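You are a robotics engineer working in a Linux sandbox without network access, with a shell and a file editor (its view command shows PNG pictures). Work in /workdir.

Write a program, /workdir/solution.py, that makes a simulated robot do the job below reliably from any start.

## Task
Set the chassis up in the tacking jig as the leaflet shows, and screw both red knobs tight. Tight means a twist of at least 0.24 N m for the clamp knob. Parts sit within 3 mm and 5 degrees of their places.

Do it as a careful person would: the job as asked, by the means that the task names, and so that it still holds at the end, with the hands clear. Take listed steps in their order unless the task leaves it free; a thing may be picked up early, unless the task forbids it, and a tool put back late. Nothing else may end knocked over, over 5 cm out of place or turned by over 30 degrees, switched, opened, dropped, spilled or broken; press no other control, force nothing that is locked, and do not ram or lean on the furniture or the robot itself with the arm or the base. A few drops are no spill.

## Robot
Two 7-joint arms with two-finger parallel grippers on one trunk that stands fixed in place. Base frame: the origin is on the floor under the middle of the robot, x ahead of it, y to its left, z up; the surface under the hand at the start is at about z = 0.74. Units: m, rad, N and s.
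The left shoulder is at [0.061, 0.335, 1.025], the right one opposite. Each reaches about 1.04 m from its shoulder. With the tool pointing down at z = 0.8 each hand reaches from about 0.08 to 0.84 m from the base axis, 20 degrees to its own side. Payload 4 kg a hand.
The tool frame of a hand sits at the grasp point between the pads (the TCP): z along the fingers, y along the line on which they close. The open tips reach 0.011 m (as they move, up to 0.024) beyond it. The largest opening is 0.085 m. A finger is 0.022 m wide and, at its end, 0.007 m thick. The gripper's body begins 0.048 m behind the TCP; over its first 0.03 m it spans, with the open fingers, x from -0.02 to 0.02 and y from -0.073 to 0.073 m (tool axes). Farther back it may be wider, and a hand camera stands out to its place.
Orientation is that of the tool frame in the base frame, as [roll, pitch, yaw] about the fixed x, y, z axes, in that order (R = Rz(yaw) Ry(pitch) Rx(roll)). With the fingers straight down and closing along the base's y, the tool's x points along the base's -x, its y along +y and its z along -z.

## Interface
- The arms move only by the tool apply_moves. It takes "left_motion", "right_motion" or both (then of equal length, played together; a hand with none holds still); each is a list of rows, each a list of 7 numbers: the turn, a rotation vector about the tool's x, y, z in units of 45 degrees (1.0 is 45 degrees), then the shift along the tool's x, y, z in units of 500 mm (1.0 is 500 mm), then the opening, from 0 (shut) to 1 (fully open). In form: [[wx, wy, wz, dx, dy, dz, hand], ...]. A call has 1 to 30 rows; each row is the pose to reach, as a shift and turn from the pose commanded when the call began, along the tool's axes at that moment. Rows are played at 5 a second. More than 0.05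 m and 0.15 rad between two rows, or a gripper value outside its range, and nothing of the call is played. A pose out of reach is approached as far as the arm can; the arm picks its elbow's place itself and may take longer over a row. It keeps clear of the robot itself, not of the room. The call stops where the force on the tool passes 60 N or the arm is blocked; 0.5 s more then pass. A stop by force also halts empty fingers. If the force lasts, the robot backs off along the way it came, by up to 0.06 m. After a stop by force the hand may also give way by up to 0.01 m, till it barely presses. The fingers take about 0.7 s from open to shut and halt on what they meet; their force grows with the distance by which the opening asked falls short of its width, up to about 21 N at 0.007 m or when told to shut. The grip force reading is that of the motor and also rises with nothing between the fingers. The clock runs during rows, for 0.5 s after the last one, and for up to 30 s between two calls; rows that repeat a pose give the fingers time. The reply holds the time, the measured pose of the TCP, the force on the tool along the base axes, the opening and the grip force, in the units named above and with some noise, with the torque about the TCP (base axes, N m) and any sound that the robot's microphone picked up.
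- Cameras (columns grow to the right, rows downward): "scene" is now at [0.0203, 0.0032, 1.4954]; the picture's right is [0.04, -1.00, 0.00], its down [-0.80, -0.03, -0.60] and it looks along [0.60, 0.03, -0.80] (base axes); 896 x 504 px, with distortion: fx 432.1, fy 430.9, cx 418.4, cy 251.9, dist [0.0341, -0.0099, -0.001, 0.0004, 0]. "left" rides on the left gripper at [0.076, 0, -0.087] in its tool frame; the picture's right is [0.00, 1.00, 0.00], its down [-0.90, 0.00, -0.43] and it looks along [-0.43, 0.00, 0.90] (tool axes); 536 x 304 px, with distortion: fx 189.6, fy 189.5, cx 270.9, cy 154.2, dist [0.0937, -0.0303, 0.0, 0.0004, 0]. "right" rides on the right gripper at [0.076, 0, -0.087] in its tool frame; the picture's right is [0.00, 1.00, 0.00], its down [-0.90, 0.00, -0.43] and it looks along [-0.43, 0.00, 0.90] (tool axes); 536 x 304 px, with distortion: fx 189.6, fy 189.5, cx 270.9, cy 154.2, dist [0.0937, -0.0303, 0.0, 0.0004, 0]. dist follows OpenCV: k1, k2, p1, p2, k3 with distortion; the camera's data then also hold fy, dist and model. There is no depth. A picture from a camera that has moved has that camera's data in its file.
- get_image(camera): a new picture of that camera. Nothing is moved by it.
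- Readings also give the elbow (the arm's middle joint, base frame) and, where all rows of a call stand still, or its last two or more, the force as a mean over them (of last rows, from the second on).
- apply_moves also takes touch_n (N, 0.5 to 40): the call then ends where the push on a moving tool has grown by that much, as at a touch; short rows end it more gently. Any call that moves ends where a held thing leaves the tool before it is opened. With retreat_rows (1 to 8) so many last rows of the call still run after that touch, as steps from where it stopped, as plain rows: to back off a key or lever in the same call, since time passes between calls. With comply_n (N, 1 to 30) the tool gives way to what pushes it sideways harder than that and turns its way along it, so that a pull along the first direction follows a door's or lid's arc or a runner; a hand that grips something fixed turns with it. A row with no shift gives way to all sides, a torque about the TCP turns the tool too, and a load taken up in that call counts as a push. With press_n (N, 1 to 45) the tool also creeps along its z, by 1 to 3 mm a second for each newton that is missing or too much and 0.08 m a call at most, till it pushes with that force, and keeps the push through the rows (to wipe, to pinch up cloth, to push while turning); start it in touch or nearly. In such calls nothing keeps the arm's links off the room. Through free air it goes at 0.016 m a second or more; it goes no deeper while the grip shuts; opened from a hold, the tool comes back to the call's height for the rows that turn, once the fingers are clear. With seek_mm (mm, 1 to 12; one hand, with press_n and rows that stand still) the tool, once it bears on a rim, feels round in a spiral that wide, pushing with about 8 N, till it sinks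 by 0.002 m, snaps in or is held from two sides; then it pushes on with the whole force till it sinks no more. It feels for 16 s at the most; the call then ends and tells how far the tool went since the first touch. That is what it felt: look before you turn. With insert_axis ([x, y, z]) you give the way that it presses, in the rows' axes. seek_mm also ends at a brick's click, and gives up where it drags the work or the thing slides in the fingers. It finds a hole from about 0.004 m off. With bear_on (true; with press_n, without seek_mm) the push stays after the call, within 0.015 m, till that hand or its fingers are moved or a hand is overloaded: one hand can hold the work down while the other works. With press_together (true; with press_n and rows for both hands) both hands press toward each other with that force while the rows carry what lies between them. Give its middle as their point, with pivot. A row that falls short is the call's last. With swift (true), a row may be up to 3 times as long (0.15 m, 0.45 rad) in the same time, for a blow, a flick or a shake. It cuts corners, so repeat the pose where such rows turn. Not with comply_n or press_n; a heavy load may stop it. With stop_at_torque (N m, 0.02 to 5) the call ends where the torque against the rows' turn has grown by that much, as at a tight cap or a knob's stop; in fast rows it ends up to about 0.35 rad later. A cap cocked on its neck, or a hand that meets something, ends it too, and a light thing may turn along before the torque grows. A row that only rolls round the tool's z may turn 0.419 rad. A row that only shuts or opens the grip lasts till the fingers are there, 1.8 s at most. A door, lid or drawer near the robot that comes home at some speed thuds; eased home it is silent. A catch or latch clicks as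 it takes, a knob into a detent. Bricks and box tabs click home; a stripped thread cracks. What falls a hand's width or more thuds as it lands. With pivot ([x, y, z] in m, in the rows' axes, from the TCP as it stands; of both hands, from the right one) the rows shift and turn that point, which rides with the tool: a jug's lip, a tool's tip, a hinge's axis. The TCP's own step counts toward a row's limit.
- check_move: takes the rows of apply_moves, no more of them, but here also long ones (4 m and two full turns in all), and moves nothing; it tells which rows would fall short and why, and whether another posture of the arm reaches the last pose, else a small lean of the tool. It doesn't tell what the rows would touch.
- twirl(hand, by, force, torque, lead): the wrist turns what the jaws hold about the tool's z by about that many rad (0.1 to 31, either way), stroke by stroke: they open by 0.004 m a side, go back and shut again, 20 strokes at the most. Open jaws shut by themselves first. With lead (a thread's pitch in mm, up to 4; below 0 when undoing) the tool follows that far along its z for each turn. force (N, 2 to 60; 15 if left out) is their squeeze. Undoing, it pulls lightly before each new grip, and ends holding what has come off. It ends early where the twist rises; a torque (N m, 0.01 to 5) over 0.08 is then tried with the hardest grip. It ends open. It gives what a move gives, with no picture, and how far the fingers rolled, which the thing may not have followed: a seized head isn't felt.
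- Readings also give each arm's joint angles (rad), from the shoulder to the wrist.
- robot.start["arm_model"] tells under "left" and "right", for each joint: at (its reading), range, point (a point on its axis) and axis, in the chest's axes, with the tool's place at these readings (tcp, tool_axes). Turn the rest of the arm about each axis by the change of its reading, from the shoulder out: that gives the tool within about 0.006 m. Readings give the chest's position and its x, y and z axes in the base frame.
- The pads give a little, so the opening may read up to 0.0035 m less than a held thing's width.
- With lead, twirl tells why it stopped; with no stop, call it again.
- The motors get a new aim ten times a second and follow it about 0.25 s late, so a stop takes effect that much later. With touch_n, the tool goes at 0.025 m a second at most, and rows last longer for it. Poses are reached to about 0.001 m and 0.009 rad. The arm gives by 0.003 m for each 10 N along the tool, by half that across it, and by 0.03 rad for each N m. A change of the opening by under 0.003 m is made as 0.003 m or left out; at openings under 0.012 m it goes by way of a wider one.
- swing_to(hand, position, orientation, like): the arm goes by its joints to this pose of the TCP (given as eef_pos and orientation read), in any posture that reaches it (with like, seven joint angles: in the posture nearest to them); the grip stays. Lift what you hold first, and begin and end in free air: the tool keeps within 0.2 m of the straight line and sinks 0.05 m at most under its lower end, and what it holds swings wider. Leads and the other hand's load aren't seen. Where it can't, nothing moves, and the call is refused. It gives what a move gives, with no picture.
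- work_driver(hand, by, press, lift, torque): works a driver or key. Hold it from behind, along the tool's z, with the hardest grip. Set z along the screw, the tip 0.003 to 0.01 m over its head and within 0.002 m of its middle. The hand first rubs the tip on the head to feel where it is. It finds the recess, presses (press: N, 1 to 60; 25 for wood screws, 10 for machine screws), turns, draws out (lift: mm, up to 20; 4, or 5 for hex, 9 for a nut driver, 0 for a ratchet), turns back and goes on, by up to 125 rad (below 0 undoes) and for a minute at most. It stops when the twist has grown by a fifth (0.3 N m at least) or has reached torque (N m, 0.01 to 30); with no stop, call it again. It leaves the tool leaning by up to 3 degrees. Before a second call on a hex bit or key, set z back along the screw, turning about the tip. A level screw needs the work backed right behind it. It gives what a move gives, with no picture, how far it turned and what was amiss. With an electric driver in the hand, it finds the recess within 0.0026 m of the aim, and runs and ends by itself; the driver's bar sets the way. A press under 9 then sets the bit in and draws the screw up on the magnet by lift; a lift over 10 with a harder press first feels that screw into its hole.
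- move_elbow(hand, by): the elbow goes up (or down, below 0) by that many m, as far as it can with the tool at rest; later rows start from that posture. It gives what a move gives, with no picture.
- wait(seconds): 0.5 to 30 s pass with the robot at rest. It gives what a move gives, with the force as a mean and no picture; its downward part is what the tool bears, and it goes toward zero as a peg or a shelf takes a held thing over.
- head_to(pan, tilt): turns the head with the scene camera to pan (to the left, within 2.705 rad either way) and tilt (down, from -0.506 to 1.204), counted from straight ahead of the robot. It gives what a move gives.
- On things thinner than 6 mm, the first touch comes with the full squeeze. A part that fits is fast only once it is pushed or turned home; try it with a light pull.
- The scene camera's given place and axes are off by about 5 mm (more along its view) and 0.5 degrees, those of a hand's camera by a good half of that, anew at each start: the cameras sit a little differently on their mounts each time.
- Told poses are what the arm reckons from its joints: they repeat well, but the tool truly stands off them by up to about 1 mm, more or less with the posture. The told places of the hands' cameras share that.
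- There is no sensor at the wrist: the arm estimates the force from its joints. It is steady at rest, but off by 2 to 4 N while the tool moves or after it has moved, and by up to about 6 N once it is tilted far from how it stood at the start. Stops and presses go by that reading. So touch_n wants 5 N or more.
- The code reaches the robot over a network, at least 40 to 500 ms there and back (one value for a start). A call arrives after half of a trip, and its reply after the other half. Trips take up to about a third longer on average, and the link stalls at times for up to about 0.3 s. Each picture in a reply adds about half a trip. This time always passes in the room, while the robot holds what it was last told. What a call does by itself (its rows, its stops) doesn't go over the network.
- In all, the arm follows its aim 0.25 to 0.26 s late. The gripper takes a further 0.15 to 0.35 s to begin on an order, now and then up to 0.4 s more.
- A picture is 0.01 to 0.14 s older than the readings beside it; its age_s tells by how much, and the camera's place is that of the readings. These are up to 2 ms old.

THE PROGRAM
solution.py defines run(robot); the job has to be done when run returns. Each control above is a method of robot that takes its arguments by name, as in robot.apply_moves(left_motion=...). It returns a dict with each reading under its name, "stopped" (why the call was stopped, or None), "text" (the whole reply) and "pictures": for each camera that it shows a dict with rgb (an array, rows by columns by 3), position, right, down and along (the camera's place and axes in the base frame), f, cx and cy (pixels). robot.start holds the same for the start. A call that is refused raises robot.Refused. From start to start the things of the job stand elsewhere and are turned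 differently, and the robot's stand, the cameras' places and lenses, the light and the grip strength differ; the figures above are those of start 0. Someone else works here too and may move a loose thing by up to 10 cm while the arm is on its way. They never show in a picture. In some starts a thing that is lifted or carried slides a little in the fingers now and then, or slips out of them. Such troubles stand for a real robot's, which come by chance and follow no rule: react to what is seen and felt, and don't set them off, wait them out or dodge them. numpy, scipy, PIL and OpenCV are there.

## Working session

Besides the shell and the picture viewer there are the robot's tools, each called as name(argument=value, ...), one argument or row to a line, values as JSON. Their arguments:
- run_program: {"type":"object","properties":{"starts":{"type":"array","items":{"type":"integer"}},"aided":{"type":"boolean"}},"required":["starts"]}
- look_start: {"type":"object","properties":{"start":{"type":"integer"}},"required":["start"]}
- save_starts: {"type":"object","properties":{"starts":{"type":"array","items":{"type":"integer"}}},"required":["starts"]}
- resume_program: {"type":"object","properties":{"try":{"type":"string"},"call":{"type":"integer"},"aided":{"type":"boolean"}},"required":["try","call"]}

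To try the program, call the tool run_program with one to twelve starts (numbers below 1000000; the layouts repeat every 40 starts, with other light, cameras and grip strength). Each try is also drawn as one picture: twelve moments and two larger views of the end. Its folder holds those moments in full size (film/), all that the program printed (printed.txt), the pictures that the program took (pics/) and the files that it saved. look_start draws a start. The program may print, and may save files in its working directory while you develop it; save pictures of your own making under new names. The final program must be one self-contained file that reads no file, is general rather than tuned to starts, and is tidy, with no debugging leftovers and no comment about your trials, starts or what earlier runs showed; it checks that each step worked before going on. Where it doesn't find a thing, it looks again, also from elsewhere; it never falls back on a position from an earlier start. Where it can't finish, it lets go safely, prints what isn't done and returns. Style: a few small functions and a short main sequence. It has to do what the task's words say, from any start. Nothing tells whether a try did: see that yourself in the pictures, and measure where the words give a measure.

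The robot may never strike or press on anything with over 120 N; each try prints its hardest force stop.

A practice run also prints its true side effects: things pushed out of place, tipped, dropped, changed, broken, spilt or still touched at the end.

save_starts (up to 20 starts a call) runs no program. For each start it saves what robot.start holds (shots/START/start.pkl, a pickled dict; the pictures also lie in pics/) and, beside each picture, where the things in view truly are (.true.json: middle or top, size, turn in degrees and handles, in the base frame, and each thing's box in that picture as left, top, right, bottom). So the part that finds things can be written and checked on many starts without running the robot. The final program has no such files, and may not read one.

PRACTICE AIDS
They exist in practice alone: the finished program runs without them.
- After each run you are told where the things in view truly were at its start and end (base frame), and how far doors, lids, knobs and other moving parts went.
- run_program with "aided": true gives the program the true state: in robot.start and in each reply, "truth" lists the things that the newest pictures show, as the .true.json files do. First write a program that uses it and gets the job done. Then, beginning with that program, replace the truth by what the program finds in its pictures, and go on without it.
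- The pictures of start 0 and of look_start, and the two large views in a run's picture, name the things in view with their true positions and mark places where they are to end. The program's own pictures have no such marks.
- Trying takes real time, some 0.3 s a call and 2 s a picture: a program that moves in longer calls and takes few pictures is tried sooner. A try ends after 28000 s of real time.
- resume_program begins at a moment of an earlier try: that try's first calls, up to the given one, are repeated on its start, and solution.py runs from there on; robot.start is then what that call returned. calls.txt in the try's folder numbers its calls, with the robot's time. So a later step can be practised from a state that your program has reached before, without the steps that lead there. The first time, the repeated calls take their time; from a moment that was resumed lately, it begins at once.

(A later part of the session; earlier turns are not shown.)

```bash
cd /workdir/dev; cat p0_head.py p1_shapes.py
```

```text
import collections
import contextlib
import functools

import cv2
import numpy as np
from scipy.ndimage import minimum_filter
from scipy.spatial import KDTree
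from scipy.spatial.transform import Rotation

X, Y, Z = np.eye(3)
DEG = np.pi / 180
MM = 0.001


class Trouble(Exception):
    """A step did not work out; the caller may look again, first for the part that it concerns, and repeat it."""

    def __init__(self, message, part=None):
        super().__init__(message)
        self.part = part


# ---------------------------------------------------------------- poses

def turn(vector):
    return cv2.Rodrigues(np.asarray(vector, float))[0]


def turn_of(R):
    return Rotation.from_matrix(R).as_rotvec()


def pose(at=(0, 0, 0), R=np.eye(3)):
    T = np.eye(4)
    T[:3, :3], T[:3, 3] = R, at
    return T


def flat(x, y, z, yaw=0.0):
    return pose((x, y, z), turn(yaw * Z))


def inverse(T):
    return pose(-T[:3, :3].T @ T[:3, 3], T[:3, :3].T)


def apply(T, points):
    return np.asarray(points) @ T[:3, :3].T + T[:3, 3]


def shifted(T, by):
    return pose(T[:3, 3] + by, T[:3, :3])


def turned(T, vector, about):
    return pose(about, turn(vector)) @ pose(-about) @ T


def halfway(A, B):
    return pose((A + B)[:3, 3] / 2, turn(turn_of(B[:3, :3] @ A[:3, :3].T) / 2) @ A[:3, :3])


def yaw_of(T):
    return np.arctan2(T[1, 0], T[0, 0])


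def tilt_of(T):
    return np.arccos(np.clip(T[2, 2], -1, 1))


def unit(v):
    return v / (np.linalg.norm(v, axis=-1, keepdims=True) + 1e-12)


def wrap(angle):
    return (angle + np.pi) % (2 * np.pi) - np.pi


def tool_axes(heading, lean=(0, 0, 0)):
    """Fingers down with the camera on the side of `heading`, then leaned by a level turn."""
    return turn(lean) @ turn(heading * Z) @ np.diag([1.0, -1.0, -1.0])


def heading_and_lean(R):
    axis = np.cross(-Z, R[:, 2])
    lean = unit(axis) * np.arctan2(np.linalg.norm(axis), -R[2, 2])
    return yaw_of(turn(-lean) @ R), lean


# ---------------------------------------------------------------- shapes, drawn in mm
# An edge is a row: point, tangent, outward direction, contrast (+1 lighter inside, -1 darker, 0 either).

def line(a, b, out, contrast=0, step=5):
    a, b = np.array(a) * MM, np.array(b) * MM
    n = int(max(np.linalg.norm(b - a) / (step * MM), 2))
    along = (np.arange(n)[:, None] + 0.5) / n
    return np.c_[a + (b - a) * along, np.tile([*unit(b - a), *out, contrast], (n, 1))]


def ring(x, y, z, radius, contrast=0, n=20):
    angle = np.arange(n)[:, None] * 2 * np.pi / n
    out = np.cos(angle) * X + np.sin(angle) * Y
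    return np.c_[([x, y, z] + radius * out) * MM, np.cross(Z, out), out, np.full(n, contrast)]


def frame(x, y, z, hx, hy, contrast=0, step=5):
    return np.vstack([line((x - hx, y + s * hy, z), (x + hx, y + s * hy, z), s * Y, contrast, step) for s in (-1, 1)] +
                     [line((x + s * hx, y - hy, z), (x + s * hx, y + hy, z), s * X, contrast, step) for s in (-1, 1)])


def carried(T, edges):
    R = T[:3, :3].T
    return np.c_[apply(T, edges[:, :3]), edges[:, 3:6] @ R, edges[:, 6:9] @ R, edges[:, 9]]


def box(hx, hy, z0, z1, x=0, y=0):
    return (x, y, (z0 + z1) / 2, hx, hy, abs(z1 - z0) / 2, False)


def rod(radius, z0, z1, x=0, y=0):
    return (x, y, (z0 + z1) / 2, radius, radius, (z1 - z0) / 2, True)


class Shape:
    """Boxes and upright rods, with the edges by which a camera knows them."""

    def __init__(self, solids, marks=(), face=(), outlined=False, spacing=4):
        self.solids = [(np.array(s[:3]) * MM, np.array(s[3:6]) * MM, s[6]) for s in solids]
        self.marks, self.face = (np.vstack([np.zeros((0, 10)), *edges]) for edges in (marks, face))
        self.outlined = outlined
        self.skins = [self.skin(*solid, spacing * MM) for solid in self.solids]
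        self.cloud = np.vstack(self.skins)
        self.height = self.cloud[:, 2].max()
        self.middle = Z * self.height / 2
        self.radius = np.linalg.norm(self.cloud[:, :2], axis=1).max()

    @staticmethod
    def skin(middle, half, is_rod, spacing):
        axes = [np.linspace(-1, 1, int(np.ceil(2 * h / spacing)) + 1) for h in half]
        grid = np.stack(np.meshgrid(*axes), -1).reshape(-1, 3)
        grid = grid[abs(grid).max(1) == 1]
        if is_rod:
            grid[:, :2] = unit(grid[:, :2]) * abs(grid[:, :2]).max(1, keepdims=True)
        return middle + grid * half

    def blocks(self, points, eye, margin=-0.15 * MM):
        """Which of the sight lines from the points to the eye pass through the shape."""
        way = eye - points
        way[abs(way) < 1e-9] = 1e-9
        hit = np.zeros(len(points), bool)
        for middle, half, is_rod in self.solids:
            p, half = points - middle, half + margin
            t = np.sort([(-half - p) / way, (half - p) / way], axis=0)
            enter, leave = np.maximum(t[0].max(1), 0), np.minimum(t[1].min(1), 1)
            if is_rod:
                a, b = (way[:, :2] ** 2).sum(1), (way[:, :2] * p[:, :2]).sum(1)
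                root = np.sqrt(np.maximum(b * b - a * ((p[:, :2] ** 2).sum(1) - half[0] ** 2), 0))
                enter, leave = np.maximum(enter, (-b - root) / a), np.minimum(leave, (root - b) / a)
            hit |= enter < leave
        return hit

    def outline(self, eye):
        """The edges along which the shape stands against its background."""
        edges = []
        for middle, half, is_rod in self.solids:
            (x, y, z), (hx, hy, hz) = middle / MM, half / MM
            if is_rod:
                edges += [ring(x, y, z + s * hz, hx, n=int(8 + 1.6 * hx)) for s in (-1, 1)]
                to_eye = (eye - middle) * (1, 1, 0)
                angle = np.arccos(min(half[0] / np.linalg.norm(to_eye), 1))
                for out in (turn(s * angle * Z) @ unit(to_eye) for s in (-1, 1)):
                    edges.append(line((x, y, z - hz) + hx * out, (x, y, z + hz) + hx * out, out, step=2))
            else:
                edges += [frame(x, y, z + s * hz, hx, hy, step=3) for s in (-1, 1)]
                edges += [line((x + s * hx, y + t * hy, z - hz), (x + s * hx, y + t * hy, z + hz), X, step=3)
                          for s in (-1, 1) for t in (-1, 1)]
        edges = np.vstack(edges)
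        across = unit(np.cross(edges[:, 3:6], edges[:, :3] - eye))
        behind = edges[:, :3] + 0.1 * unit(edges[:, :3] - eye)
        left, right = (self.blocks(behind + s * 0.8 * MM * across, eye, 0) for s in (1, -1))
        edges[:, 6:9] = np.where(left[:, None], -across, across)
        return edges[left != right]

    def edges(self, eye):
        edges, sight = self.marks, unit(eye - self.middle)
        if self.outlined:
            grazing = self.solids[0][2] and abs(sight[2]) < 0.35
            edges = self.outline(eye) if grazing else np.vstack([self.outline(eye), edges])
        elif abs(sight[1]) > 0.45:
            edges = np.vstack([edges, carried(pose(np.sign(sight[1]) * MM * Y, turn(90 * DEG * X)), self.face)])
        return edges[~self.blocks(edges[:, :3], eye)]


def tip_length(gap):
    """How far the finger tips reach beyond the TCP at this opening."""
    return np.sqrt(0.057 ** 2 - (gap / 2 - 0.0055) ** 2) - 0.0323


@functools.cache
def gripper(gap_mm):
    """The pads and the rest of a hand, in the tool frame."""
    tip, inner = tip_length(gap_mm * MM) / MM, gap_mm / 2
    pads, rest = [], [box(20, 42, -100, -48), rod(40, -330, -100), box(10, 18, -118, -82, x=-45),
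                      box(18, 15, -116, -83, x=82), box(25, 46, -165, -140, x=58)]
    for s in (-1, 1):
        pads += [box(11, 3.5, tip - 38, tip, y=s * (inner + 3.5)), box(8, 3, tip - 38, tip - 7, y=s * (inner + 9.5))]
        rest.append(box(14, 9, tip - 44, tip - 38, y=s * (inner + 10)))
        for k in range(5):
            near, far = max(inner + 1 - k * inner / 4, 1), min(inner + 39 + 10 * k, 64 + 0.14 * gap_mm)
            rest.append(box(14 + min(4 * k, 6), (far - near) / 2, tip - 56 - 12 * k, tip - 44 - 12 * k, y=s * (far + near) / 2))
    return Shape(pads, spacing=5), Shape(rest, spacing=7.5)


def plate(tabs, body, notch, cut_outs, holes=()):
    """A sheet that stands on its long edge; the cut-outs in its face are chains of corners on its right half."""
    top = [line((s * notch, y, 38), (s * tabs, y, 38), y * Y, step=4) for s in (-1, 1) for y in (-1, 1)]
    ends = [line((x, -0.6, 38), (x, 0.6, 38), np.sign(x) * X) for x in (-tabs, tabs)]
    face = [ring(x, 20, 0, 7, n=12) for x in holes]
    for chain in [[(tabs, 38), (tabs, 19), (body, 19), (body, 0)], *cut_outs]:
        for (x0, z0), (x1, z1) in zip(chain, chain[1:]):
            face += [line((s * x0, z0, 0), (s * x1, z1, 0), unit(np.array([s * (z0 - z1), x1 - x0, 0])), step=3.5) for s in (-1, 1)]
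    return Shape([box(tabs, 1, 19, 38), box(body, 1, 0, 19)], top + ends, face)


def channel_marks():
    marks = [ring(s * 48, s * 24, 2, 4.5) for s in (-1, 1)]
    marks += [line((s * 80, -46, 2), (s * 80, 46, 2), s * X) for s in (-1, 1)]
    for y, out in ((-50, -Y), (-48, Y), (48, -Y), (50, Y)):
        marks += [line((x - 20, y, 40), (x + 20, y, 40), out) for x in (-48, 0, 48)]
    slots = [line((x + s * 1.25, y, 22), (x + s * 1.25, y, 36), -s * X, step=2.5)
             for x in (-72, -24, 24, 72) for y in (-50, -48, 48, 50) for s in (-1, 1)]
    return marks + slots


ROUND, PLATES = ('pin', 'boss', 'post', 'washer', 'knob'), ('wall', 'divider', 'spine')
SHAPES = {
    'jig': Shape([box(155, 75, -20, -4), box(63, 75, -4, 0)] + [box(37, 75, -4, 0, x=s * 118) for s in (-1, 1)] +
                 [box(82, 9.5, -4, 0, y=s * 65.5) for s in (-1, 1)] + [rod(4, 0, 80, x=s * 104) for s in (-1, 1)] +
                 [rod(7.5, 0, 5, s * 141, t * 61) for s in (-1, 1) for t in (-1, 1)],
                 [frame(0, 0, 0, 154.7, 74.7, step=8)] +
                 [ring(s * x, s * y, 0, 5.5, -1, 16) for s in (-1, 1) for x, y in ((134, 0), (48, 24))], spacing=5),
    'rack': Shape([box(84, 92, 0, 18)], [frame(0, 0, 18, 84, 92, 1, 8)]),
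    'block': Shape([box(105, 55, 0, 18)] + [box(5, 20, 18, 26, x, -25) for x in (26, 78)],
                   [frame(0, 0, 18, 105, 55, 1, 8)] + [ring(x, 28, 18, 5.5, -1, 12) for x in (-78, -26, 26, 78)]),
    'leaflet': Shape([box(212, 96, 0, 6, y=95)] + [box(212, 6, 20 * k, 20 * k + 24, y=6 + 11.5 * k) for k in range(13)],
                     [line((-210, 0, 4), (210, 0, 4), -Y, step=12)] +
                     [line((s * 210, 0, 4), (s * 210, 190, 4), s * X) for s in (-1, 1)], spacing=500),
    'bin': Shape([box(68, 102, 0, 90)], [line((s * 63, -40, 85), (s * 63, 95, 85), s * X) for s in (-1, 1)] +
                 [line((-63, 95, 85), (63, 95, 85), Y, step=3)], spacing=500),
    'channel': Shape([box(80, 50, 0, 2)] + [box(80, 1, 0, 40, y=y) for y in (-49, 49)], channel_marks()),
    'wall': plate(54, 47.5, 3, [[(47, 0), (0, 0)], [(1.3, 19), (1.3, 38)]] +
                  [[(x + 1.5 * s, 20 - 9 * s), (x + 1.5 * s, 20 + 9 * s)] for x in (14, 22, 30, 38) for s in (-1, 1)]),
    'divider': plate(54, 47.5, 3, [[(47, 0), (36, 0), (36, 9), (32, 13), (16, 13), (12, 9), (12, 0), (0, 0)], [(1.3, 19), (1.3, 38)]]),
    'spine': plate(78, 70.5, 0, [[(70, 0), (25.3, 0), (25.3, 19)], [(22.7, 19), (22.7, 0), (0, 0)]], holes=(-48, 0, 48)),
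    'bar': Shape([box(55, 8, 0, 12)], [frame(0, 0, z, 55, 8, step=3) for z in (0, 12)], outlined=True),
    'strap': Shape([box(41, 12.5, 0, 10)], [frame(0, 0, z, 41, 12.5, step=4) for z in (0, 10)] +
                   [ring(x, 0, z, 5, -1) for x in (-1, 29) for z in (0, 10)], outlined=True),
    'pin': Shape([rod(5, 0, 12), rod(8, 12, 20), rod(4, 20, 40), rod(2.6, 40, 44)], [ring(0, 0, 20, 8)], outlined=True),
    'boss': Shape([rod(8, 0, 16)], [ring(0, 0, z, r, c) for z in (0, 16) for r, c in ((8, 0), (4.4, -1))], outlined=True),
    'post': Shape([rod(5, 0, 12), rod(9, 12, 60), rod(3.7, 60, 68)], outlined=True),
    'washer': Shape([rod(11.5, 0, 4)], [ring(0, 0, 4, 11.3), ring(0, 0, 4, 4.7)], outlined=True),
    'knob': Shape([rod(8.5, 0, 8), rod(16, 8, 20)], [ring(0, 0, 20, 16), ring(0, 0, 20, 4, -1)], outlined=True),
}
```

```bash
cd /workdir/dev; cat p2_vision.py p3_arm.py
```

```text
# ---------------------------------------------------------------- pictures

def sample(image, uv):
    uv = uv.astype(np.float32)
    flat_uv = uv.reshape(-1, uv.shape[-2], 2)
    values = cv2.remap(image, flat_uv, None, cv2.INTER_LINEAR, borderMode=cv2.BORDER_CONSTANT)
    return values.reshape(uv.shape[:-1] + image.shape[2:])


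def ramp(value, low, high):
    return np.clip((value - low) / (high - low), 0, 1).astype(np.float32)


class View:
    """One picture with its camera. `mount` is the camera's shift and turn from its told place."""

    def __init__(self, picture, mount=np.zeros(6), tool=None, gap=0.085):
        u, _, vt = np.linalg.svd(np.array([picture['right'], picture['down'], picture['along']]).T)
        self.told, self.mount, self.tool, self.gap = pose(picture['position'], u @ vt), mount, tool, gap
        self.focal = np.array([picture['f'], picture.get('fy', picture['f'])])
        self.centre = np.array([picture['cx'], picture['cy']])
        self.dist = np.array(picture.get('dist', np.zeros(5)), float)
        self.rgb = picture['rgb'].astype(np.float32)
        self.size = np.array(self.rgb.shape[1::-1])

    @property
    def camera(self):
        return self.told @ pose(self.mount[:3], turn(self.mount[3:]))

    @property
    def eye(self):
        return self.camera[:3, 3]

    def project(self, points):
        q = apply(inverse(self.camera), points)
        x, y = np.moveaxis(q[..., :2] / np.maximum(q[..., 2:], 1e-3), -1, 0)
        r = np.minimum(x * x + y * y, 3.0)
        k1, k2, p1, p2, k3 = self.dist
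        gain = 1 + r * (k1 + r * (k2 + r * k3))
        uv = [x * gain + 2 * p1 * x * y + p2 * (r + 2 * x * x), y * gain + p1 * (r + 2 * y * y) + 2 * p2 * x * y]
        return np.stack(uv, -1) * self.focal + self.centre

    def rays(self, uv):
        lens = np.c_[np.diag([*self.focal, 0])[:, :2], [*self.centre, 1]]
        xy = cv2.undistortPoints(np.reshape(uv, (-1, 1, 2)).astype(float), lens, self.dist).reshape(-1, 2)
        return np.c_[xy, np.ones(len(xy))] @ self.camera[:3, :3].T

    def on_level(self, uv, z):
        rays = self.rays(uv)
        return self.eye + rays * ((z - self.eye[2]) / np.minimum(rays[:, 2:], -1e-3))

    def behind_hand(self, points, margin):
        if self.tool is None:
            return np.zeros(len(points), bool)
        pads, rest = gripper(round(self.gap / MM))
        points, eye = apply(inverse(self.tool), points), apply(inverse(self.tool), self.eye)
        eye = eye + 0.03 * unit(points - eye)
        return pads.blocks(points, eye, margin) | rest.blocks(points, eye, margin)

    def clear(self):
        """1 where the picture is not covered by the camera's own hand, else 0."""
        uv = np.stack(np.meshgrid(*(np.arange(1.5, n, 4) for n in self.size)), -1)
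        covered = self.behind_hand(self.eye + self.rays(uv), 2 * MM).reshape(uv.shape[:2])
        return cv2.erode(cv2.resize(1 - covered.astype(np.float32), self.size), np.ones((5, 5))).round()

    def shows(self, points):
        return sample(self.clear, self.project(np.reshape(points, (-1, 3)))) > 0.99

    def logs(self):
        """Log colours, counted from the grey of the bench."""
        logs = np.log(self.rgb + 8)
        pixels = logs[::4, ::4][self.clear[::4, ::4] > 0]
        pixels = pixels[np.ptp(pixels, axis=1) <= max(np.percentile(np.ptp(pixels, axis=1), 20), 0.2)]
        return logs - np.median(pixels[pixels.mean(1) <= np.percentile(pixels.mean(1), 70)], axis=0)

    def directions(self):
        """Edge directions as doubled angles, of length 1 where the edge is distinct."""
        gy, gx = np.gradient(cv2.GaussianBlur(np.log(self.rgb + 25), (0, 0), 0.5), axis=(0, 1))
        doubled = np.dstack([(gx * gx - gy * gy).mean(2), 2 * (gx * gy).mean(2)])
        return doubled / ((gx * gx + gy * gy).mean(2, keepdims=True) + 0.035 ** 2)

    def colours(self):
        """How much each pixel looks like each material, from 0 to 1."""
        light, warm, yellow = self.logs.mean(2), self.logs[..., 0] - self.logs[..., 1], self.logs[..., 1] - self.logs[..., 2]
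        around = cv2.medianBlur(np.clip(128 + 60 * light, 0, 255).astype(np.uint8), 5) / np.float32(60)
        speckle = cv2.GaussianBlur(abs(light + 128 / 60 - around), (0, 0), 2)
        grey = ramp(-abs(warm + yellow), -0.4, -0.2) * ramp(light, -1.0, -0.6)
        return {'blue': ramp(-warm - yellow, 0.25, 0.5),
                'red': ramp(warm - 1.5 * abs(yellow), 0.12, 0.3),
                'copper': ramp(warm - 0.35 * yellow, 0.06, 0.2) * ramp(yellow, 0.15, 0.27),
                'brass': ramp(yellow - warm, 0.28, 0.42),
                'black': ramp(-light, 0.5, 0.9) * ramp(-abs(warm + yellow), -0.7, -0.4),
                'steel': ramp(speckle, 0.01, 0.05) * grey, 'grey': grey}


# ---------------------------------------------------------------- fitting edges

def find_edges(view, edges, reach):
    """Looks across each edge for the nearest strong step; gives normals, the steps' offsets and weights."""
    uv = view.project(edges[:, :3])
    along = unit(view.project(edges[:, :3] + 1e-4 * edges[:, 3:6]) - uv)
    normal = along[:, ::-1] * (1, -1)
    outward = view.project(edges[:, :3] + 1e-4 * edges[:, 6:9]) - uv
    normal[(outward * normal).sum(1) < 0] *= -1
    s = np.arange(-reach - 1, reach + 1.01, 0.5)
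    spots = uv[:, None] + s[:, None] * normal[:, None]
    profile = sum(sample(view.rgb, spots + k * along[:, None]) for k in (-0.8, 0, 0.8)) / 3
    drop = profile[:, :-2] - profile[:, 2:]
    step = np.where(edges[:, 9:] == 0, np.sqrt((drop ** 2).mean(2)), drop.mean(2) * edges[:, 9:])
    before, here, after = step[:, :-2], step[:, 1:-1], step[:, 2:]
    merit = np.sqrt(np.maximum(here, 0)) * (here >= before) * (here > after) * np.exp(-0.5 * (s[2:-2] / reach) ** 2)
    best = np.arange(len(uv)), merit.argmax(1)
    bend = np.minimum(before[best] - 2 * here[best] + after[best], -1e-6)
    offset = s[2:-2][best[1]] + np.clip(0.25 * (before[best] - after[best]) / bend, -0.5, 0.5)
    weight = np.clip((here[best] - 2.5) / 8, 0, 1) * (merit[best] > 0)
    return normal, (uv * normal).sum(1) + offset, weight


def fit(views, edges_of, points_of, start, spread, reaches):
    """Bends parameters until modelled edges lie on the pictures' edges.

    edges_of(x, view) gives the visible edges, points_of(x, view, points) carries them to the base frame.
    Returns the parameters and the share of edges that were found in their place.
    """
    x, share = np.array(start, float), 0.0
    for reach in reaches:
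        rows = []
        for view in views:
            edges = edges_of(x, view)
            if len(edges) < 4:
                continue
            normal, target, weight = find_edges(view, carried(points_of(x, view), edges), reach)
            miss = [(view.project(apply(points_of(x + dx, view), edges[:, :3])) * normal).sum(1) - target
                    for dx in (*np.diag(spread) * 1e-3, 0)]
            swell = 0.4 * (edges[:, 9] >= 0)  # blur makes an outline look a little too wide or too narrow
            rows.append(np.c_[(np.array(miss[:-1]) - miss[-1]).T * 1e3, swell, miss[-1], weight])
        if not rows:
            return x, 0.0
        rows = np.vstack(rows)
        J, miss, weight, step = rows[:, :-2], rows[:, -2], rows[:, -1], np.zeros(len(x) + 1)
        for scale in np.geomspace(0.6 * reach, max(0.15 * reach, 0.45), 6):
            w = weight / (1 + ((miss + J @ step) / scale) ** 2) ** 2 / 0.5 ** 2
            step = -np.linalg.solve(J.T @ (J * w[:, None]) + np.eye(len(step)), J.T @ (w * miss) + [*(x - start) / spread, 0])
        x = x + step[:-1] * spread
        share = np.mean((weight > 0.1) & (abs(miss + J @ step) < 0.8))
    return x, share


def visible_edges(kind, T, view, others=()):
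    """The edges of a thing at T, in its own frame, that neither the hand nor other things hide."""
    edges = SHAPES[kind].edges(apply(inverse(T), view.eye))
    points = apply(T, edges[:, :3])
    uv = view.project(points)
    seen = ((uv > 6) & (uv < view.size - 6)).all(1) & ~view.behind_hand(points, 1.5 * MM)
    for other in others:
        back = inverse(other.T)
        seen &= ~SHAPES[other.kind].blocks(apply(back, points), apply(back, view.eye))
    return edges[seen]


def fit_pose(kind, T, views, spread, reaches=(5, 3, 2, 2), others=(), axes=np.eye(3)):
    """Refines T by a shift and a turn in `axes`; spread gives their likely sizes in mm and degrees."""
    middle = apply(T, SHAPES[kind].middle)

    def placed(x, view=None):
        return shifted(turned(T, axes @ x[3:], middle), axes @ x[:3])

    spread = np.maximum(spread, 1e-3) * np.repeat([MM, DEG], 3)
    x, share = fit(views, lambda x, view: visible_edges(kind, placed(x), view, others), placed, np.zeros(6), spread, reaches)
    return placed(x), share


# ---------------------------------------------------------------- searching the bench

CELL = 3 * MM
BENCH = np.stack(np.meshgrid(np.arange(0.2, 1.2, CELL), np.arange(-0.75, 0.7, CELL), indexing='ij'), -1)


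def level(z):
    return np.dstack([BENCH, np.full(BENCH.shape[:2], z)])


def edge_map(views, z):
    """Edge directions on the level z (as doubled angles), averaged over the views."""
    total, count = 0, 0.3
    for view in views:
        uv = view.project(level(z))
        gray = cv2.GaussianBlur(np.log(sample(view.rgb, uv).mean(2) + 15), (0, 0), 0.7)
        valid = cv2.erode(sample(view.clear, uv), np.ones((5, 5))) > 0.99
        weight = valid * np.minimum(view.focal[0] * CELL / np.linalg.norm(level(z) - view.eye, axis=2) / 1.5, 1) ** 2
        gx, gy = np.gradient(gray)
        total = total + weight * (gx + 1j * gy) ** 2 / (gx * gx + gy * gy + 0.025 ** 2)
        count = count + weight
    return cv2.GaussianBlur(np.dstack([total.real / count, total.imag / count]).astype(np.float32), (0, 0), 0.8)


def search_bench(edges, views, z, yaws, allowed=1):
    """The best allowed place on the bench for level edges whose frame lies at height z, with its score."""
    edges = edges[abs(edges[:, 5]) < 0.5]
    heights = edges[:, 2].round(4)
    maps = {h: edge_map(views, z + h) for h in np.unique(heights)}
    half = int(np.linalg.norm(edges[:, :2], axis=1).max() / CELL) + 2
    best = (-1, None)
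    for yaw in yaws:
        turned, score = carried(flat(0, 0, 0, yaw * DEG), edges), 0
        for h, directions in maps.items():
            chosen = turned[heights == h]
            doubled = (chosen[:, 6] + 1j * chosen[:, 7]) ** 2
            kernel = np.zeros((2 * half + 1, 2 * half + 1, 2), np.float32)
            np.add.at(kernel, tuple((chosen[:, :2] / CELL + half).round().astype(int).T), np.c_[doubled.real, doubled.imag])
            score = score + sum(cv2.filter2D(directions[..., k], -1, kernel[..., k], borderType=cv2.BORDER_CONSTANT) for k in (0, 1))
        score = score * allowed / len(edges)
        cell = np.unravel_index(score.argmax(), score.shape)
        best = max(best, (score[cell], flat(*BENCH[cell], z, yaw * DEG)), key=lambda found: found[0])
    return best



# ---------------------------------------------------------------- arms

UPPER_ARM, FOREARM, WRIST_TO_TCP, REACH = 0.4208, 0.3143, 0.3095, 0.728
WIDE, CAMERA_PLACE = 0.085, (0.0764, 0, -0.0866)
EASY_POSTURE = [-1.05, 0.57, -0.63, 1.52, 0.35, 1.17, 0.35]


class Arm:
    """One arm: where it is, what it can reach, and its plain moves."""

    def __init__(self, robot, side):
        self.robot, self.side, self.sign = robot, side, 1 if side == 'left' else -1
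        self.shoulder = np.add(robot.start['chest position'], robot.start['arm_model'][side]['point'][1])
        self.home, self.parked = pose((0.44, self.sign * 0.62, 0.95), tool_axes(0)), False
        self.mount, self.bias = np.zeros(6), np.zeros(3)
        self.load, self.hold = None, None
        self.read(robot.start)
        self.aim, self.opening = self.T.copy(), min(self.gap, WIDE)
        self.tool_from_camera = inverse(pose(CAMERA_PLACE, self.T[:3, :3].T @ View(robot.start['pictures'][side]).told[:3, :3]))

    def read(self, reply):
        def get(name):
            return np.array(reply[f'{self.side}_{name}'], float)
        self.T = pose(get('eef_pos') + self.bias, Rotation.from_euler('xyz', get('orientation')).as_matrix())
        self.gap, self.joints = float(get('finger_gap')), get('joint angles')
        self.force, self.reply = get('ft_force'), reply  #DBG

    def wrist(self, T):
        return T[..., :3, 3] - WRIST_TO_TCP * T[..., :3, 2] - self.shoulder

    def elbow(self, T):
        wrist = self.wrist(T)
        reach = np.linalg.norm(wrist, axis=-1, keepdims=True)
        along = np.minimum((reach ** 2 + UPPER_ARM ** 2 - FOREARM ** 2) / (2 * reach), UPPER_ARM)
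        return along * wrist / reach + np.sqrt(UPPER_ARM ** 2 - along ** 2) * unit(Z - wrist * wrist[..., 2:] / reach ** 2)

    def posture(self, T):
        """Shoulder-to-wrist distance, wrist bend and hand roll at tool poses, with the elbow up."""
        wrist = self.wrist(T)
        x, y, z = np.einsum('...i,...ij->j...', unit(wrist - self.elbow(T)), T[..., :3, :3])
        return np.linalg.norm(wrist, axis=-1), np.arccos(np.clip(z, -1, 1)), np.arctan2(y, x)

    def elbow_lead(self, T):
        """How far the elbow is out from over the shoulder, where the arm may turn into its mirrored posture."""
        return (self.elbow(T) * unit(self.wrist(T) * (1, 1, 0))).sum(-1)

    def reaches(self, T, slack=0.0):
        reach, bend, roll = self.posture(T)
        return ((0.27 < reach) & (reach < REACH + 1e-4) & (18 * DEG - slack < bend) & (bend < 112 * DEG + slack / 2) &
                (abs(roll) < 142 * DEG + 2 * slack))

    def drawn_in(self, T):
        """T, moved level toward the shoulder if it lies beyond reach."""
        wrist = self.wrist(T)
        excess = np.linalg.norm(wrist[:2]) - np.sqrt(REACH ** 2 - wrist[2] ** 2)
        return shifted(T, -max(excess, 0) * unit(wrist * (1, 1, 0)))

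    def between(self, A, B, step=0.04):
        """Rows from A to B that turn the hand the way round that its last joint allows."""
        (h0, l0), (h1, l1) = heading_and_lean(A[:3, :3]), heading_and_lean(B[:3, :3])
        rolled = -self.sign * self.joints[6] if A is self.aim else 0
        roll = rolled + wrap(self.posture(A)[2] - rolled)
        free = self.posture(B)[2] - roll
        spin = free + wrap(h1 - h0 - free)
        n = int(max(np.linalg.norm(B[:3, 3] - A[:3, 3]) / step, np.hypot(spin, np.linalg.norm(l1 - l0)) / 0.125)) + 1
        return [self.drawn_in(pose(A[:3, 3] + (B[:3, 3] - A[:3, 3]) * t, tool_axes(h0 + spin * t, l0 + (l1 - l0) * t)))
                for t in np.arange(1, n + 1) / n]

    def call(self, control, aim=None, **arguments):
        """Calls a control that is to end at the aim, if it has one; tells why the robot stopped it, if it did."""
        try:
            reply = getattr(self.robot, control)(**arguments)
        except self.robot.Refused as refusal:
            raise Trouble(f'the robot refused a move: {refusal}') from None
        self.read(reply)
        arrived = aim is not None and not reply['stopped'] and abs(self.T - aim)[:3, 3].max() < 4 * MM
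        self.aim = aim.copy() if arrived else self.T
        return reply['stopped']

    def play(self, path, **options):
        """Plays tool poses as rows; tells why the robot stopped them, if it did."""
        for poses in np.array_split(path, -(-len(path) // 24)):
            steps = inverse(self.aim) @ poses
            rows = np.c_[turn_of(steps[:, :3, :3]) / (45 * DEG), steps[:, :3, 3] / 0.5, np.full(len(steps), self.opening / WIDE)]
            aim = None if 'press_n' in options else poses[-1]
            stopped = self.call('apply_moves', aim, **{f'{self.side}_motion': rows.tolist()}, **options)
            if self.load and self.gap < MM:
                part, self.load = self.load, None
                part.T = self.T @ self.hold
                raise Trouble(f'the {part.kind} slipped out of the fingers', part)
            if stopped:
                return stopped

    def move(self, T, step=0.04, **options):
        return self.play(self.between(self.aim, T, step), **options)

    def grip(self, opening):
        self.opening = min(opening, WIDE)
        self.play([self.aim])

    def swing_home(self):
        self.call('swing_to', hand=self.side, position=self.home[:3, 3].tolist(), orientation=[np.pi, 0, 0],
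                  like=EASY_POSTURE)

    def look(self):
        """A view from the hand; the readings are from then on counted as the camera's told place has them."""
        view = View(self.robot.get_image(camera=self.side)['pictures'][self.side], self.mount, gap=self.gap)
        view.tool = view.told @ self.tool_from_camera
        change = 0.7 * (view.tool - self.T)[:3, 3]
        self.bias, self.aim, self.T = self.bias + change, shifted(self.aim, change), view.tool
        return view
```

```bash
cd /workdir/dev; cat p4_find.py
```

```text
# ---------------------------------------------------------------- finding the things

def calibrate(views, jig):
    """Fits the mount that these views of one camera share, together with the jig's pose."""
    mount = views[0].mount

    def placed(x, view):
        mount[:] = x[4:]
        return shifted(jig, x[:3]) @ flat(0, 0, 0, x[3])

    x, share = fit(views, lambda x, view: visible_edges('jig', placed(x, view), view), placed, np.zeros(10),
                   np.array([8 * MM, 8 * MM, 0.3 * MM, 2 * DEG] + [3 * MM] * 3 + [0.4 * DEG] * 3), (9, 7, 5, 3, 2, 2, 2))
    return placed(x, None), share


MATERIAL = {'bar': 'copper', 'strap': 'blue', 'knob': 'red', 'boss': 'brass', 'post': 'black', 'pin': 'steel', 'washer': 'steel'}
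# The tilts about its x axis at which a thing can rest on a level floor, in degrees.
RESTS = {'bar': (0, 90), 'strap': (0, 90), 'knob': (0, 47, 90, 180), 'boss': (0, 90), 'post': (0, 90), 'pin': (0, 90, 102),
         'washer': (0,), 'channel': (0,), **dict.fromkeys(PLATES, (90,))}
LEAST_LIKENESS = {'bar': 0.58, 'strap': 0.58, 'knob': 0.55, 'boss': 0.42, 'post': 0.33, 'pin': 0.4, 'washer': 0.4, 'channel': 0.5,
                  **dict.fromkeys(PLATES, 0.55)}
TABLE = 0.74


class Thing:
    """A thing on the bench; it is askew if it does not simply rest on a level floor or stand in its slot."""

    def __init__(self, kind, T, askew=False):
        self.kind, self.T, self.askew, self.placed, self.searches = kind, T, askew, False, 0

    @property
    def middle(self):
        return apply(self.T, SHAPES[self.kind].middle)

    @property
    def cloud(self):
        return apply(self.T, SHAPES[self.kind].cloud)

    @property
    def on_side(self):
        return self.kind in ('bar', 'strap') + PLATES and bool(abs(self.T[2, 1]) > 0.72)

    @property
    def on_head(self):
        return self.kind in PLATES and not self.on_side and bool(self.T[2, 2] < 0)


def cells(points, size):
    return (points[..., :2] - BENCH[0, 0]) / size


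def height_map(things):
    """The height of the topmost thing over each square millimetre of the bench."""
    heights = np.full(np.multiply(BENCH.shape[:2], round(CELL / MM)), TABLE, np.float32)
    skins = [apply(thing.T, skin) for thing in things for skin in SHAPES[thing.kind].skins]
    for skin in sorted(skins, key=lambda points: points[:, 2].max()):
        hull = cv2.convexHull((cells(skin, MM)[:, ::-1] * 16).round().astype(np.int32))
        cv2.fillConvexPoly(heights, hull, float(skin[:, 2].max()), shift=4)
    return heights


def widened(heights, margin):
    return cv2.dilate(heights, cv2.getStructuringElement(cv2.MORPH_ELLIPSE, (2 * round(margin / MM) + 1,) * 2))


def height_at(heights, points):
    index = np.clip(cells(points, MM).round().astype(int), 0, np.subtract(heights.shape, 1))
    return heights[index[..., 0], index[..., 1]]


def colour_maps(views, z, screens=()):
    """How much the level z looks like each material, averaged over the views that the screens leave free."""
    total, count, points = dict.fromkeys(views[0].colours, 0), 0.2, level(z)
    for view in views:
        uv = view.project(points)
        weight = sample(view.clear, uv) * np.minimum(0.36 / np.linalg.norm(points - view.eye, axis=2), 1) ** 3
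        for screen in screens:
            corners = apply(screen.T, SHAPES[screen.kind].cloud) - view.eye
            shadow = view.eye + corners * np.clip((z - view.eye[2]) / np.minimum(corners[:, 2:], -1e-3), 1, 10)
            cv2.fillConvexPoly(weight, cv2.convexHull(cells(shadow, CELL)[:, ::-1].round().astype(np.int32)), 0)
        total = {name: total[name] + weight * sample(view.colours[name], uv) for name in total}
        count = count + weight
    return {name: total[name] / count for name in total}


def likely_spots(kind, maps, allowed, count):
    """The allowed places where the material of this kind is densest, or stands out most from what is around."""
    blur = max(0.3 * SHAPES[kind].radius, 4 * MM) / CELL
    near_by, around = (np.array([cv2.GaussianBlur(colours[MATERIAL[kind]], (0, 0), b) for colours in maps]) for b in (blur, 4 * blur))
    spots = []
    for density in (near_by.max(0), (near_by - 0.8 * around).max(0)):
        peaks = allowed & (density == cv2.dilate(density, np.ones((9, 9)))) & (density > 0.04)
        spots += [spot for spot in BENCH[peaks][np.argsort(-density[peaks])[:count]]
                  if all(np.linalg.norm(spot - other) > 0.007 for other in spots)]
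    return spots


def headings(kind, tilt, step):
    """The yaws in which a thing looks different when it is tilted by that much about its x axis."""
    if kind in ROUND and abs(np.sin(tilt)) < 0.1:
        return [0]
    either_way = kind in ('bar', 'boss', 'channel') and abs(np.sin(2 * tilt)) < 0.1
    return np.arange(0, 180 if either_way else 360, step) * DEG


def resting(kind, R, spot, floor=TABLE):
    """The pose with the axes R in which a thing rests on a level floor with its middle over the spot."""
    shape = SHAPES[kind]
    return pose(np.append(spot, floor - (shape.cloud @ R[2]).min()) - R @ shape.middle * (1, 1, 0), R)


def likeness(kind, T, views, others, shifts=np.zeros((1, 3))):
    """How well edges and colour in the views agree with a thing at T plus each of the shifts."""
    total, count = np.zeros(len(shifts)), 10.0
    for view in views:
        edges = carried(T, visible_edges(kind, T, view, others))
        if len(edges) < 4:
            continue
        uv = view.project(edges[:, :3])
        along = unit(view.project(edges[:, :3] + 1e-4 * edges[:, 3:6]) - uv) @ (1, 1j)
        moved = (view.project(edges[:, :3].mean(0) + shifts) - view.project(edges[:, :3].mean(0)))[:, None]
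        sharp = -(sample(view.directions, uv + moved) @ (1, 1j) * along.conj() ** 2).real
        inside = view.project(edges[:, :3] + 2.5 * MM * edges[:, 6:9] * np.where(edges[:, 9:] < 0, 1, -1))
        total += (0.7 * sharp + 0.3 * sample(view.colours[MATERIAL.get(kind, 'grey')], inside + moved)).sum(1)
        count += len(edges)
    return total / count


def best_views(views, point, count):
    return sorted((view for view in views if view.shows(point)[0]), key=lambda view: np.linalg.norm(view.eye - point))[:count]


def near(things, point, distance):
    return [thing for thing in things if np.linalg.norm((thing.middle - point)[:2]) < distance + SHAPES[thing.kind].radius]


def apart(kind, A, B):
    """The farthest that any point of a thing moves between two poses."""
    return np.linalg.norm(apply(A, SHAPES[kind].cloud) - apply(B, SHAPES[kind].cloud), axis=1).max()


def on_uneven_ground(cloud, heights):
    return np.ptp(height_at(heights, cloud + np.array([(0, 0, 0), X, -X, Y, -Y])[:, None] * 3 * MM)) > 2.5 * MM


def propped(kind, T, heights):
    """Whether a thing at T touches the ground, and the ground is uneven enough to keep it tilted."""
    cloud = apply(T, SHAPES[kind].cloud)
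    return (cloud[:, 2] - height_at(heights, cloud)).min() < 2.5 * MM and on_uneven_ground(cloud, heights)


def settle(kind, T, views, others, heights):
    """Fits a thing as resting level, or as clearly tilted where that agrees better with the views; gives pose and share."""
    T, share = fit_pose(kind, T, views, (3, 3, 0.3, 0, 0, 8), (3, 2, 2), others)
    tilted, better = fit_pose(kind, T, views, (3, 3, 3, 10, 10, 8), (4, 3, 2, 2), others)
    distinct = better > share + 0.1 and len(views) > 1 and apart(kind, T, tilted) > 2.5 * MM
    return (tilted, better - 0.1) if distinct and propped(kind, tilted, heights) else (T, share)


def times_missed(part, misses):
    return sum(miss.kind == part.kind and np.linalg.norm(miss.middle - part.middle) < 0.01 and
               abs(tilt_of(miss.T) - tilt_of(part.T)) < 25 * DEG for miss in misses)


def doubt(part, misses):
    """What speaks against a find: few parts are overturned, and a hand may have missed one that seemed to lie just so."""
    return 0.03 * (part.T[2, 2] < 0.8) + 0.1 * times_missed(part, misses)


def lattice(hx, hy, step):
    return np.stack(np.meshgrid(np.arange(-hx, hx + 1e-6, step), np.arange(-hy, hy + 1e-6, step), 0), -1).reshape(-1, 3)


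def recognise(kind, spot, views, things, heights, misses):
    """The best pose for a thing of this kind close to the spot, with its likeness."""
    grid = lattice(0.5 * SHAPES[kind].radius + 8 * MM, 12 * MM, 1.5 * MM)
    floors = np.unique(height_at(heights, np.append(spot, 0) + grid).round(3))[:3]
    point = np.append(spot, floors[0] + 8 * MM)
    views, others = best_views(views, point, 5), near(things, point, 0.05)
    fits = []
    for tilt in np.array(RESTS[kind]) * DEG:
        found = []
        for yaw in headings(kind, tilt, 15 if kind in ROUND else 6):
            T = resting(kind, turn(yaw * Z) @ turn(tilt * X), spot, floors[0])
            shifts = np.array([apply(flat(0, 0, floor - floors[0], yaw), grid) for floor in floors])
            scores = likeness(kind, T, views, [], np.vstack(shifts)).reshape(len(floors), -1)
            found += [(score.max(), shifted(T, shift[score.argmax()])) for score, shift in zip(scores, shifts)]
        for _, T in sorted(found, key=lambda f: -f[0])[:2]:
            T, share = settle(kind, T, views, others, heights)
            score = likeness(kind, T, views, others)[0]
            fits.append((score + 0.25 * share - doubt(Thing(kind, T), misses), score, T))
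    return max(fits, key=lambda f: f[0])[1:]


def leaning_poses(kind, spots, heights):
    """Axes in which a thing can come to rest on the ground, each with the places of its middle, over the spots, where it can."""
    shape = SHAPES[kind]
    points = (shape.cloud - shape.middle)[::len(shape.cloud) // 200 + 1]
    rolls = np.arange(-7.5, 61 if kind == 'channel' else 188, 7.5) * DEG
    pitches = np.array([0] if kind in ROUND else [-44, -32, -22, -14, -7, 0, 7, 14, 22, 32, 44]) * DEG
    ground, stride = widened(heights, MM).ravel(), np.array([heights.shape[1], 1])
    centres = cells(spots, MM).round().astype(int) @ stride
    for yaw in headings(kind, 90 * DEG, 15 if kind in ROUND else 5):
        axes = np.array([[turn(yaw * Z) @ turn(pitch * Y) @ turn(roll * X) for pitch in pitches] for roll in rolls])
        turned_points = (points @ np.swapaxes(axes, -1, -2)).astype(np.float32)
        offsets = (turned_points[..., :2] / MM).round().astype(int) @ stride
        z = np.array([(ground.take(centre + offsets, mode='clip') - turned_points[..., 2]).max(-1) for centre in centres])
        stable = z < minimum_filter(z, (1, 3, 3)) + 0.2 * MM
        stable[:, [0, -1]] = False
        for roll, pitch in np.argwhere(stable.any(0)):
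            yield axes[roll, pitch], np.c_[spots[:, :2], z[:, roll, pitch]][stable[:, roll, pitch]]


def rough_likeness(kind, R, middles, views):
    """Like likeness, for a thing with the axes R at many places, and without regard to what hides it."""
    shape, total, count = SHAPES[kind], np.zeros(len(middles)), 10
    for view in views:
        edges = shape.edges(shape.middle + (view.eye - middles.mean(0)) @ R)
        if len(edges) < 4:
            continue
        edges = carried(pose(-R @ shape.middle, R), edges[::len(edges) // 40 + 1])
        uv = view.project(middles[:, None] + edges[:, :3])
        along = unit(view.project(middles[:, None] + edges[:, :3] + 1e-4 * edges[:, 3:6]) - uv) @ (1, 1j)
        sharp = -(sample(view.directions, uv) @ (1, 1j) * along.conj() ** 2).real
        colour = sample(view.colours[MATERIAL.get(kind, 'grey')], view.project(0.3 * middles[:, None] + 0.7 * (middles[:, None] + edges[:, :3])))
        total, count = total + ((0.7 * sharp + 0.3 * colour) * sample(view.clear, uv)).sum(1), count + len(edges)
    return total / count


def refit(kind, T, views, others):
    """Fits a thing that may lie any way; gives its likeness, to which hidden edges add little, and its pose."""
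    T = fit_pose(kind, T, views, (3, 3, 3, 5, 5, 4), (5, 4, 3, 2, 2), others)[0]
    seen, whole = (sum(len(visible_edges(kind, T, view, hiding)) for view in views) for hiding in (others, ()))
    return 0.3 + (likeness(kind, T, views, others)[0] - 0.3) * seen / (whole + 20), T


def recognise_askew(kind, point, views, things, guesses):
    """Like recognise, but farther around the point, and for a thing that may lean on others or lie as guessed."""
    others, shifts, found = near(things, point, 0.16), lattice(4 * MM, 4 * MM, 4 * MM), []
    for R, middles in leaning_poses(kind, point + lattice(0.072, 0.072, 0.012), height_map(things)):
        middles = (middles[:, None] + shifts).reshape(-1, 3)
        scores = rough_likeness(kind, R, middles, views)
        found.append((scores.max(), pose(middles[scores.argmax()] - R @ SHAPES[kind].middle, R)))
    STATE['found'] = sorted(found, key=lambda f: -f[0])  #DBG
    guesses = guesses + [T for _, T in sorted(found, key=lambda f: -f[0])[:40]]
    for _ in range(3):
        score, T = max((refit(kind, T, views, others) for T in guesses), key=lambda f: f[0])
        guesses = [turned(T, 5 * DEG * axis, Thing(kind, T).middle) for axis in (0 * Z, X, -X, Y, -Y, Z, -Z)]
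    return score, T
```

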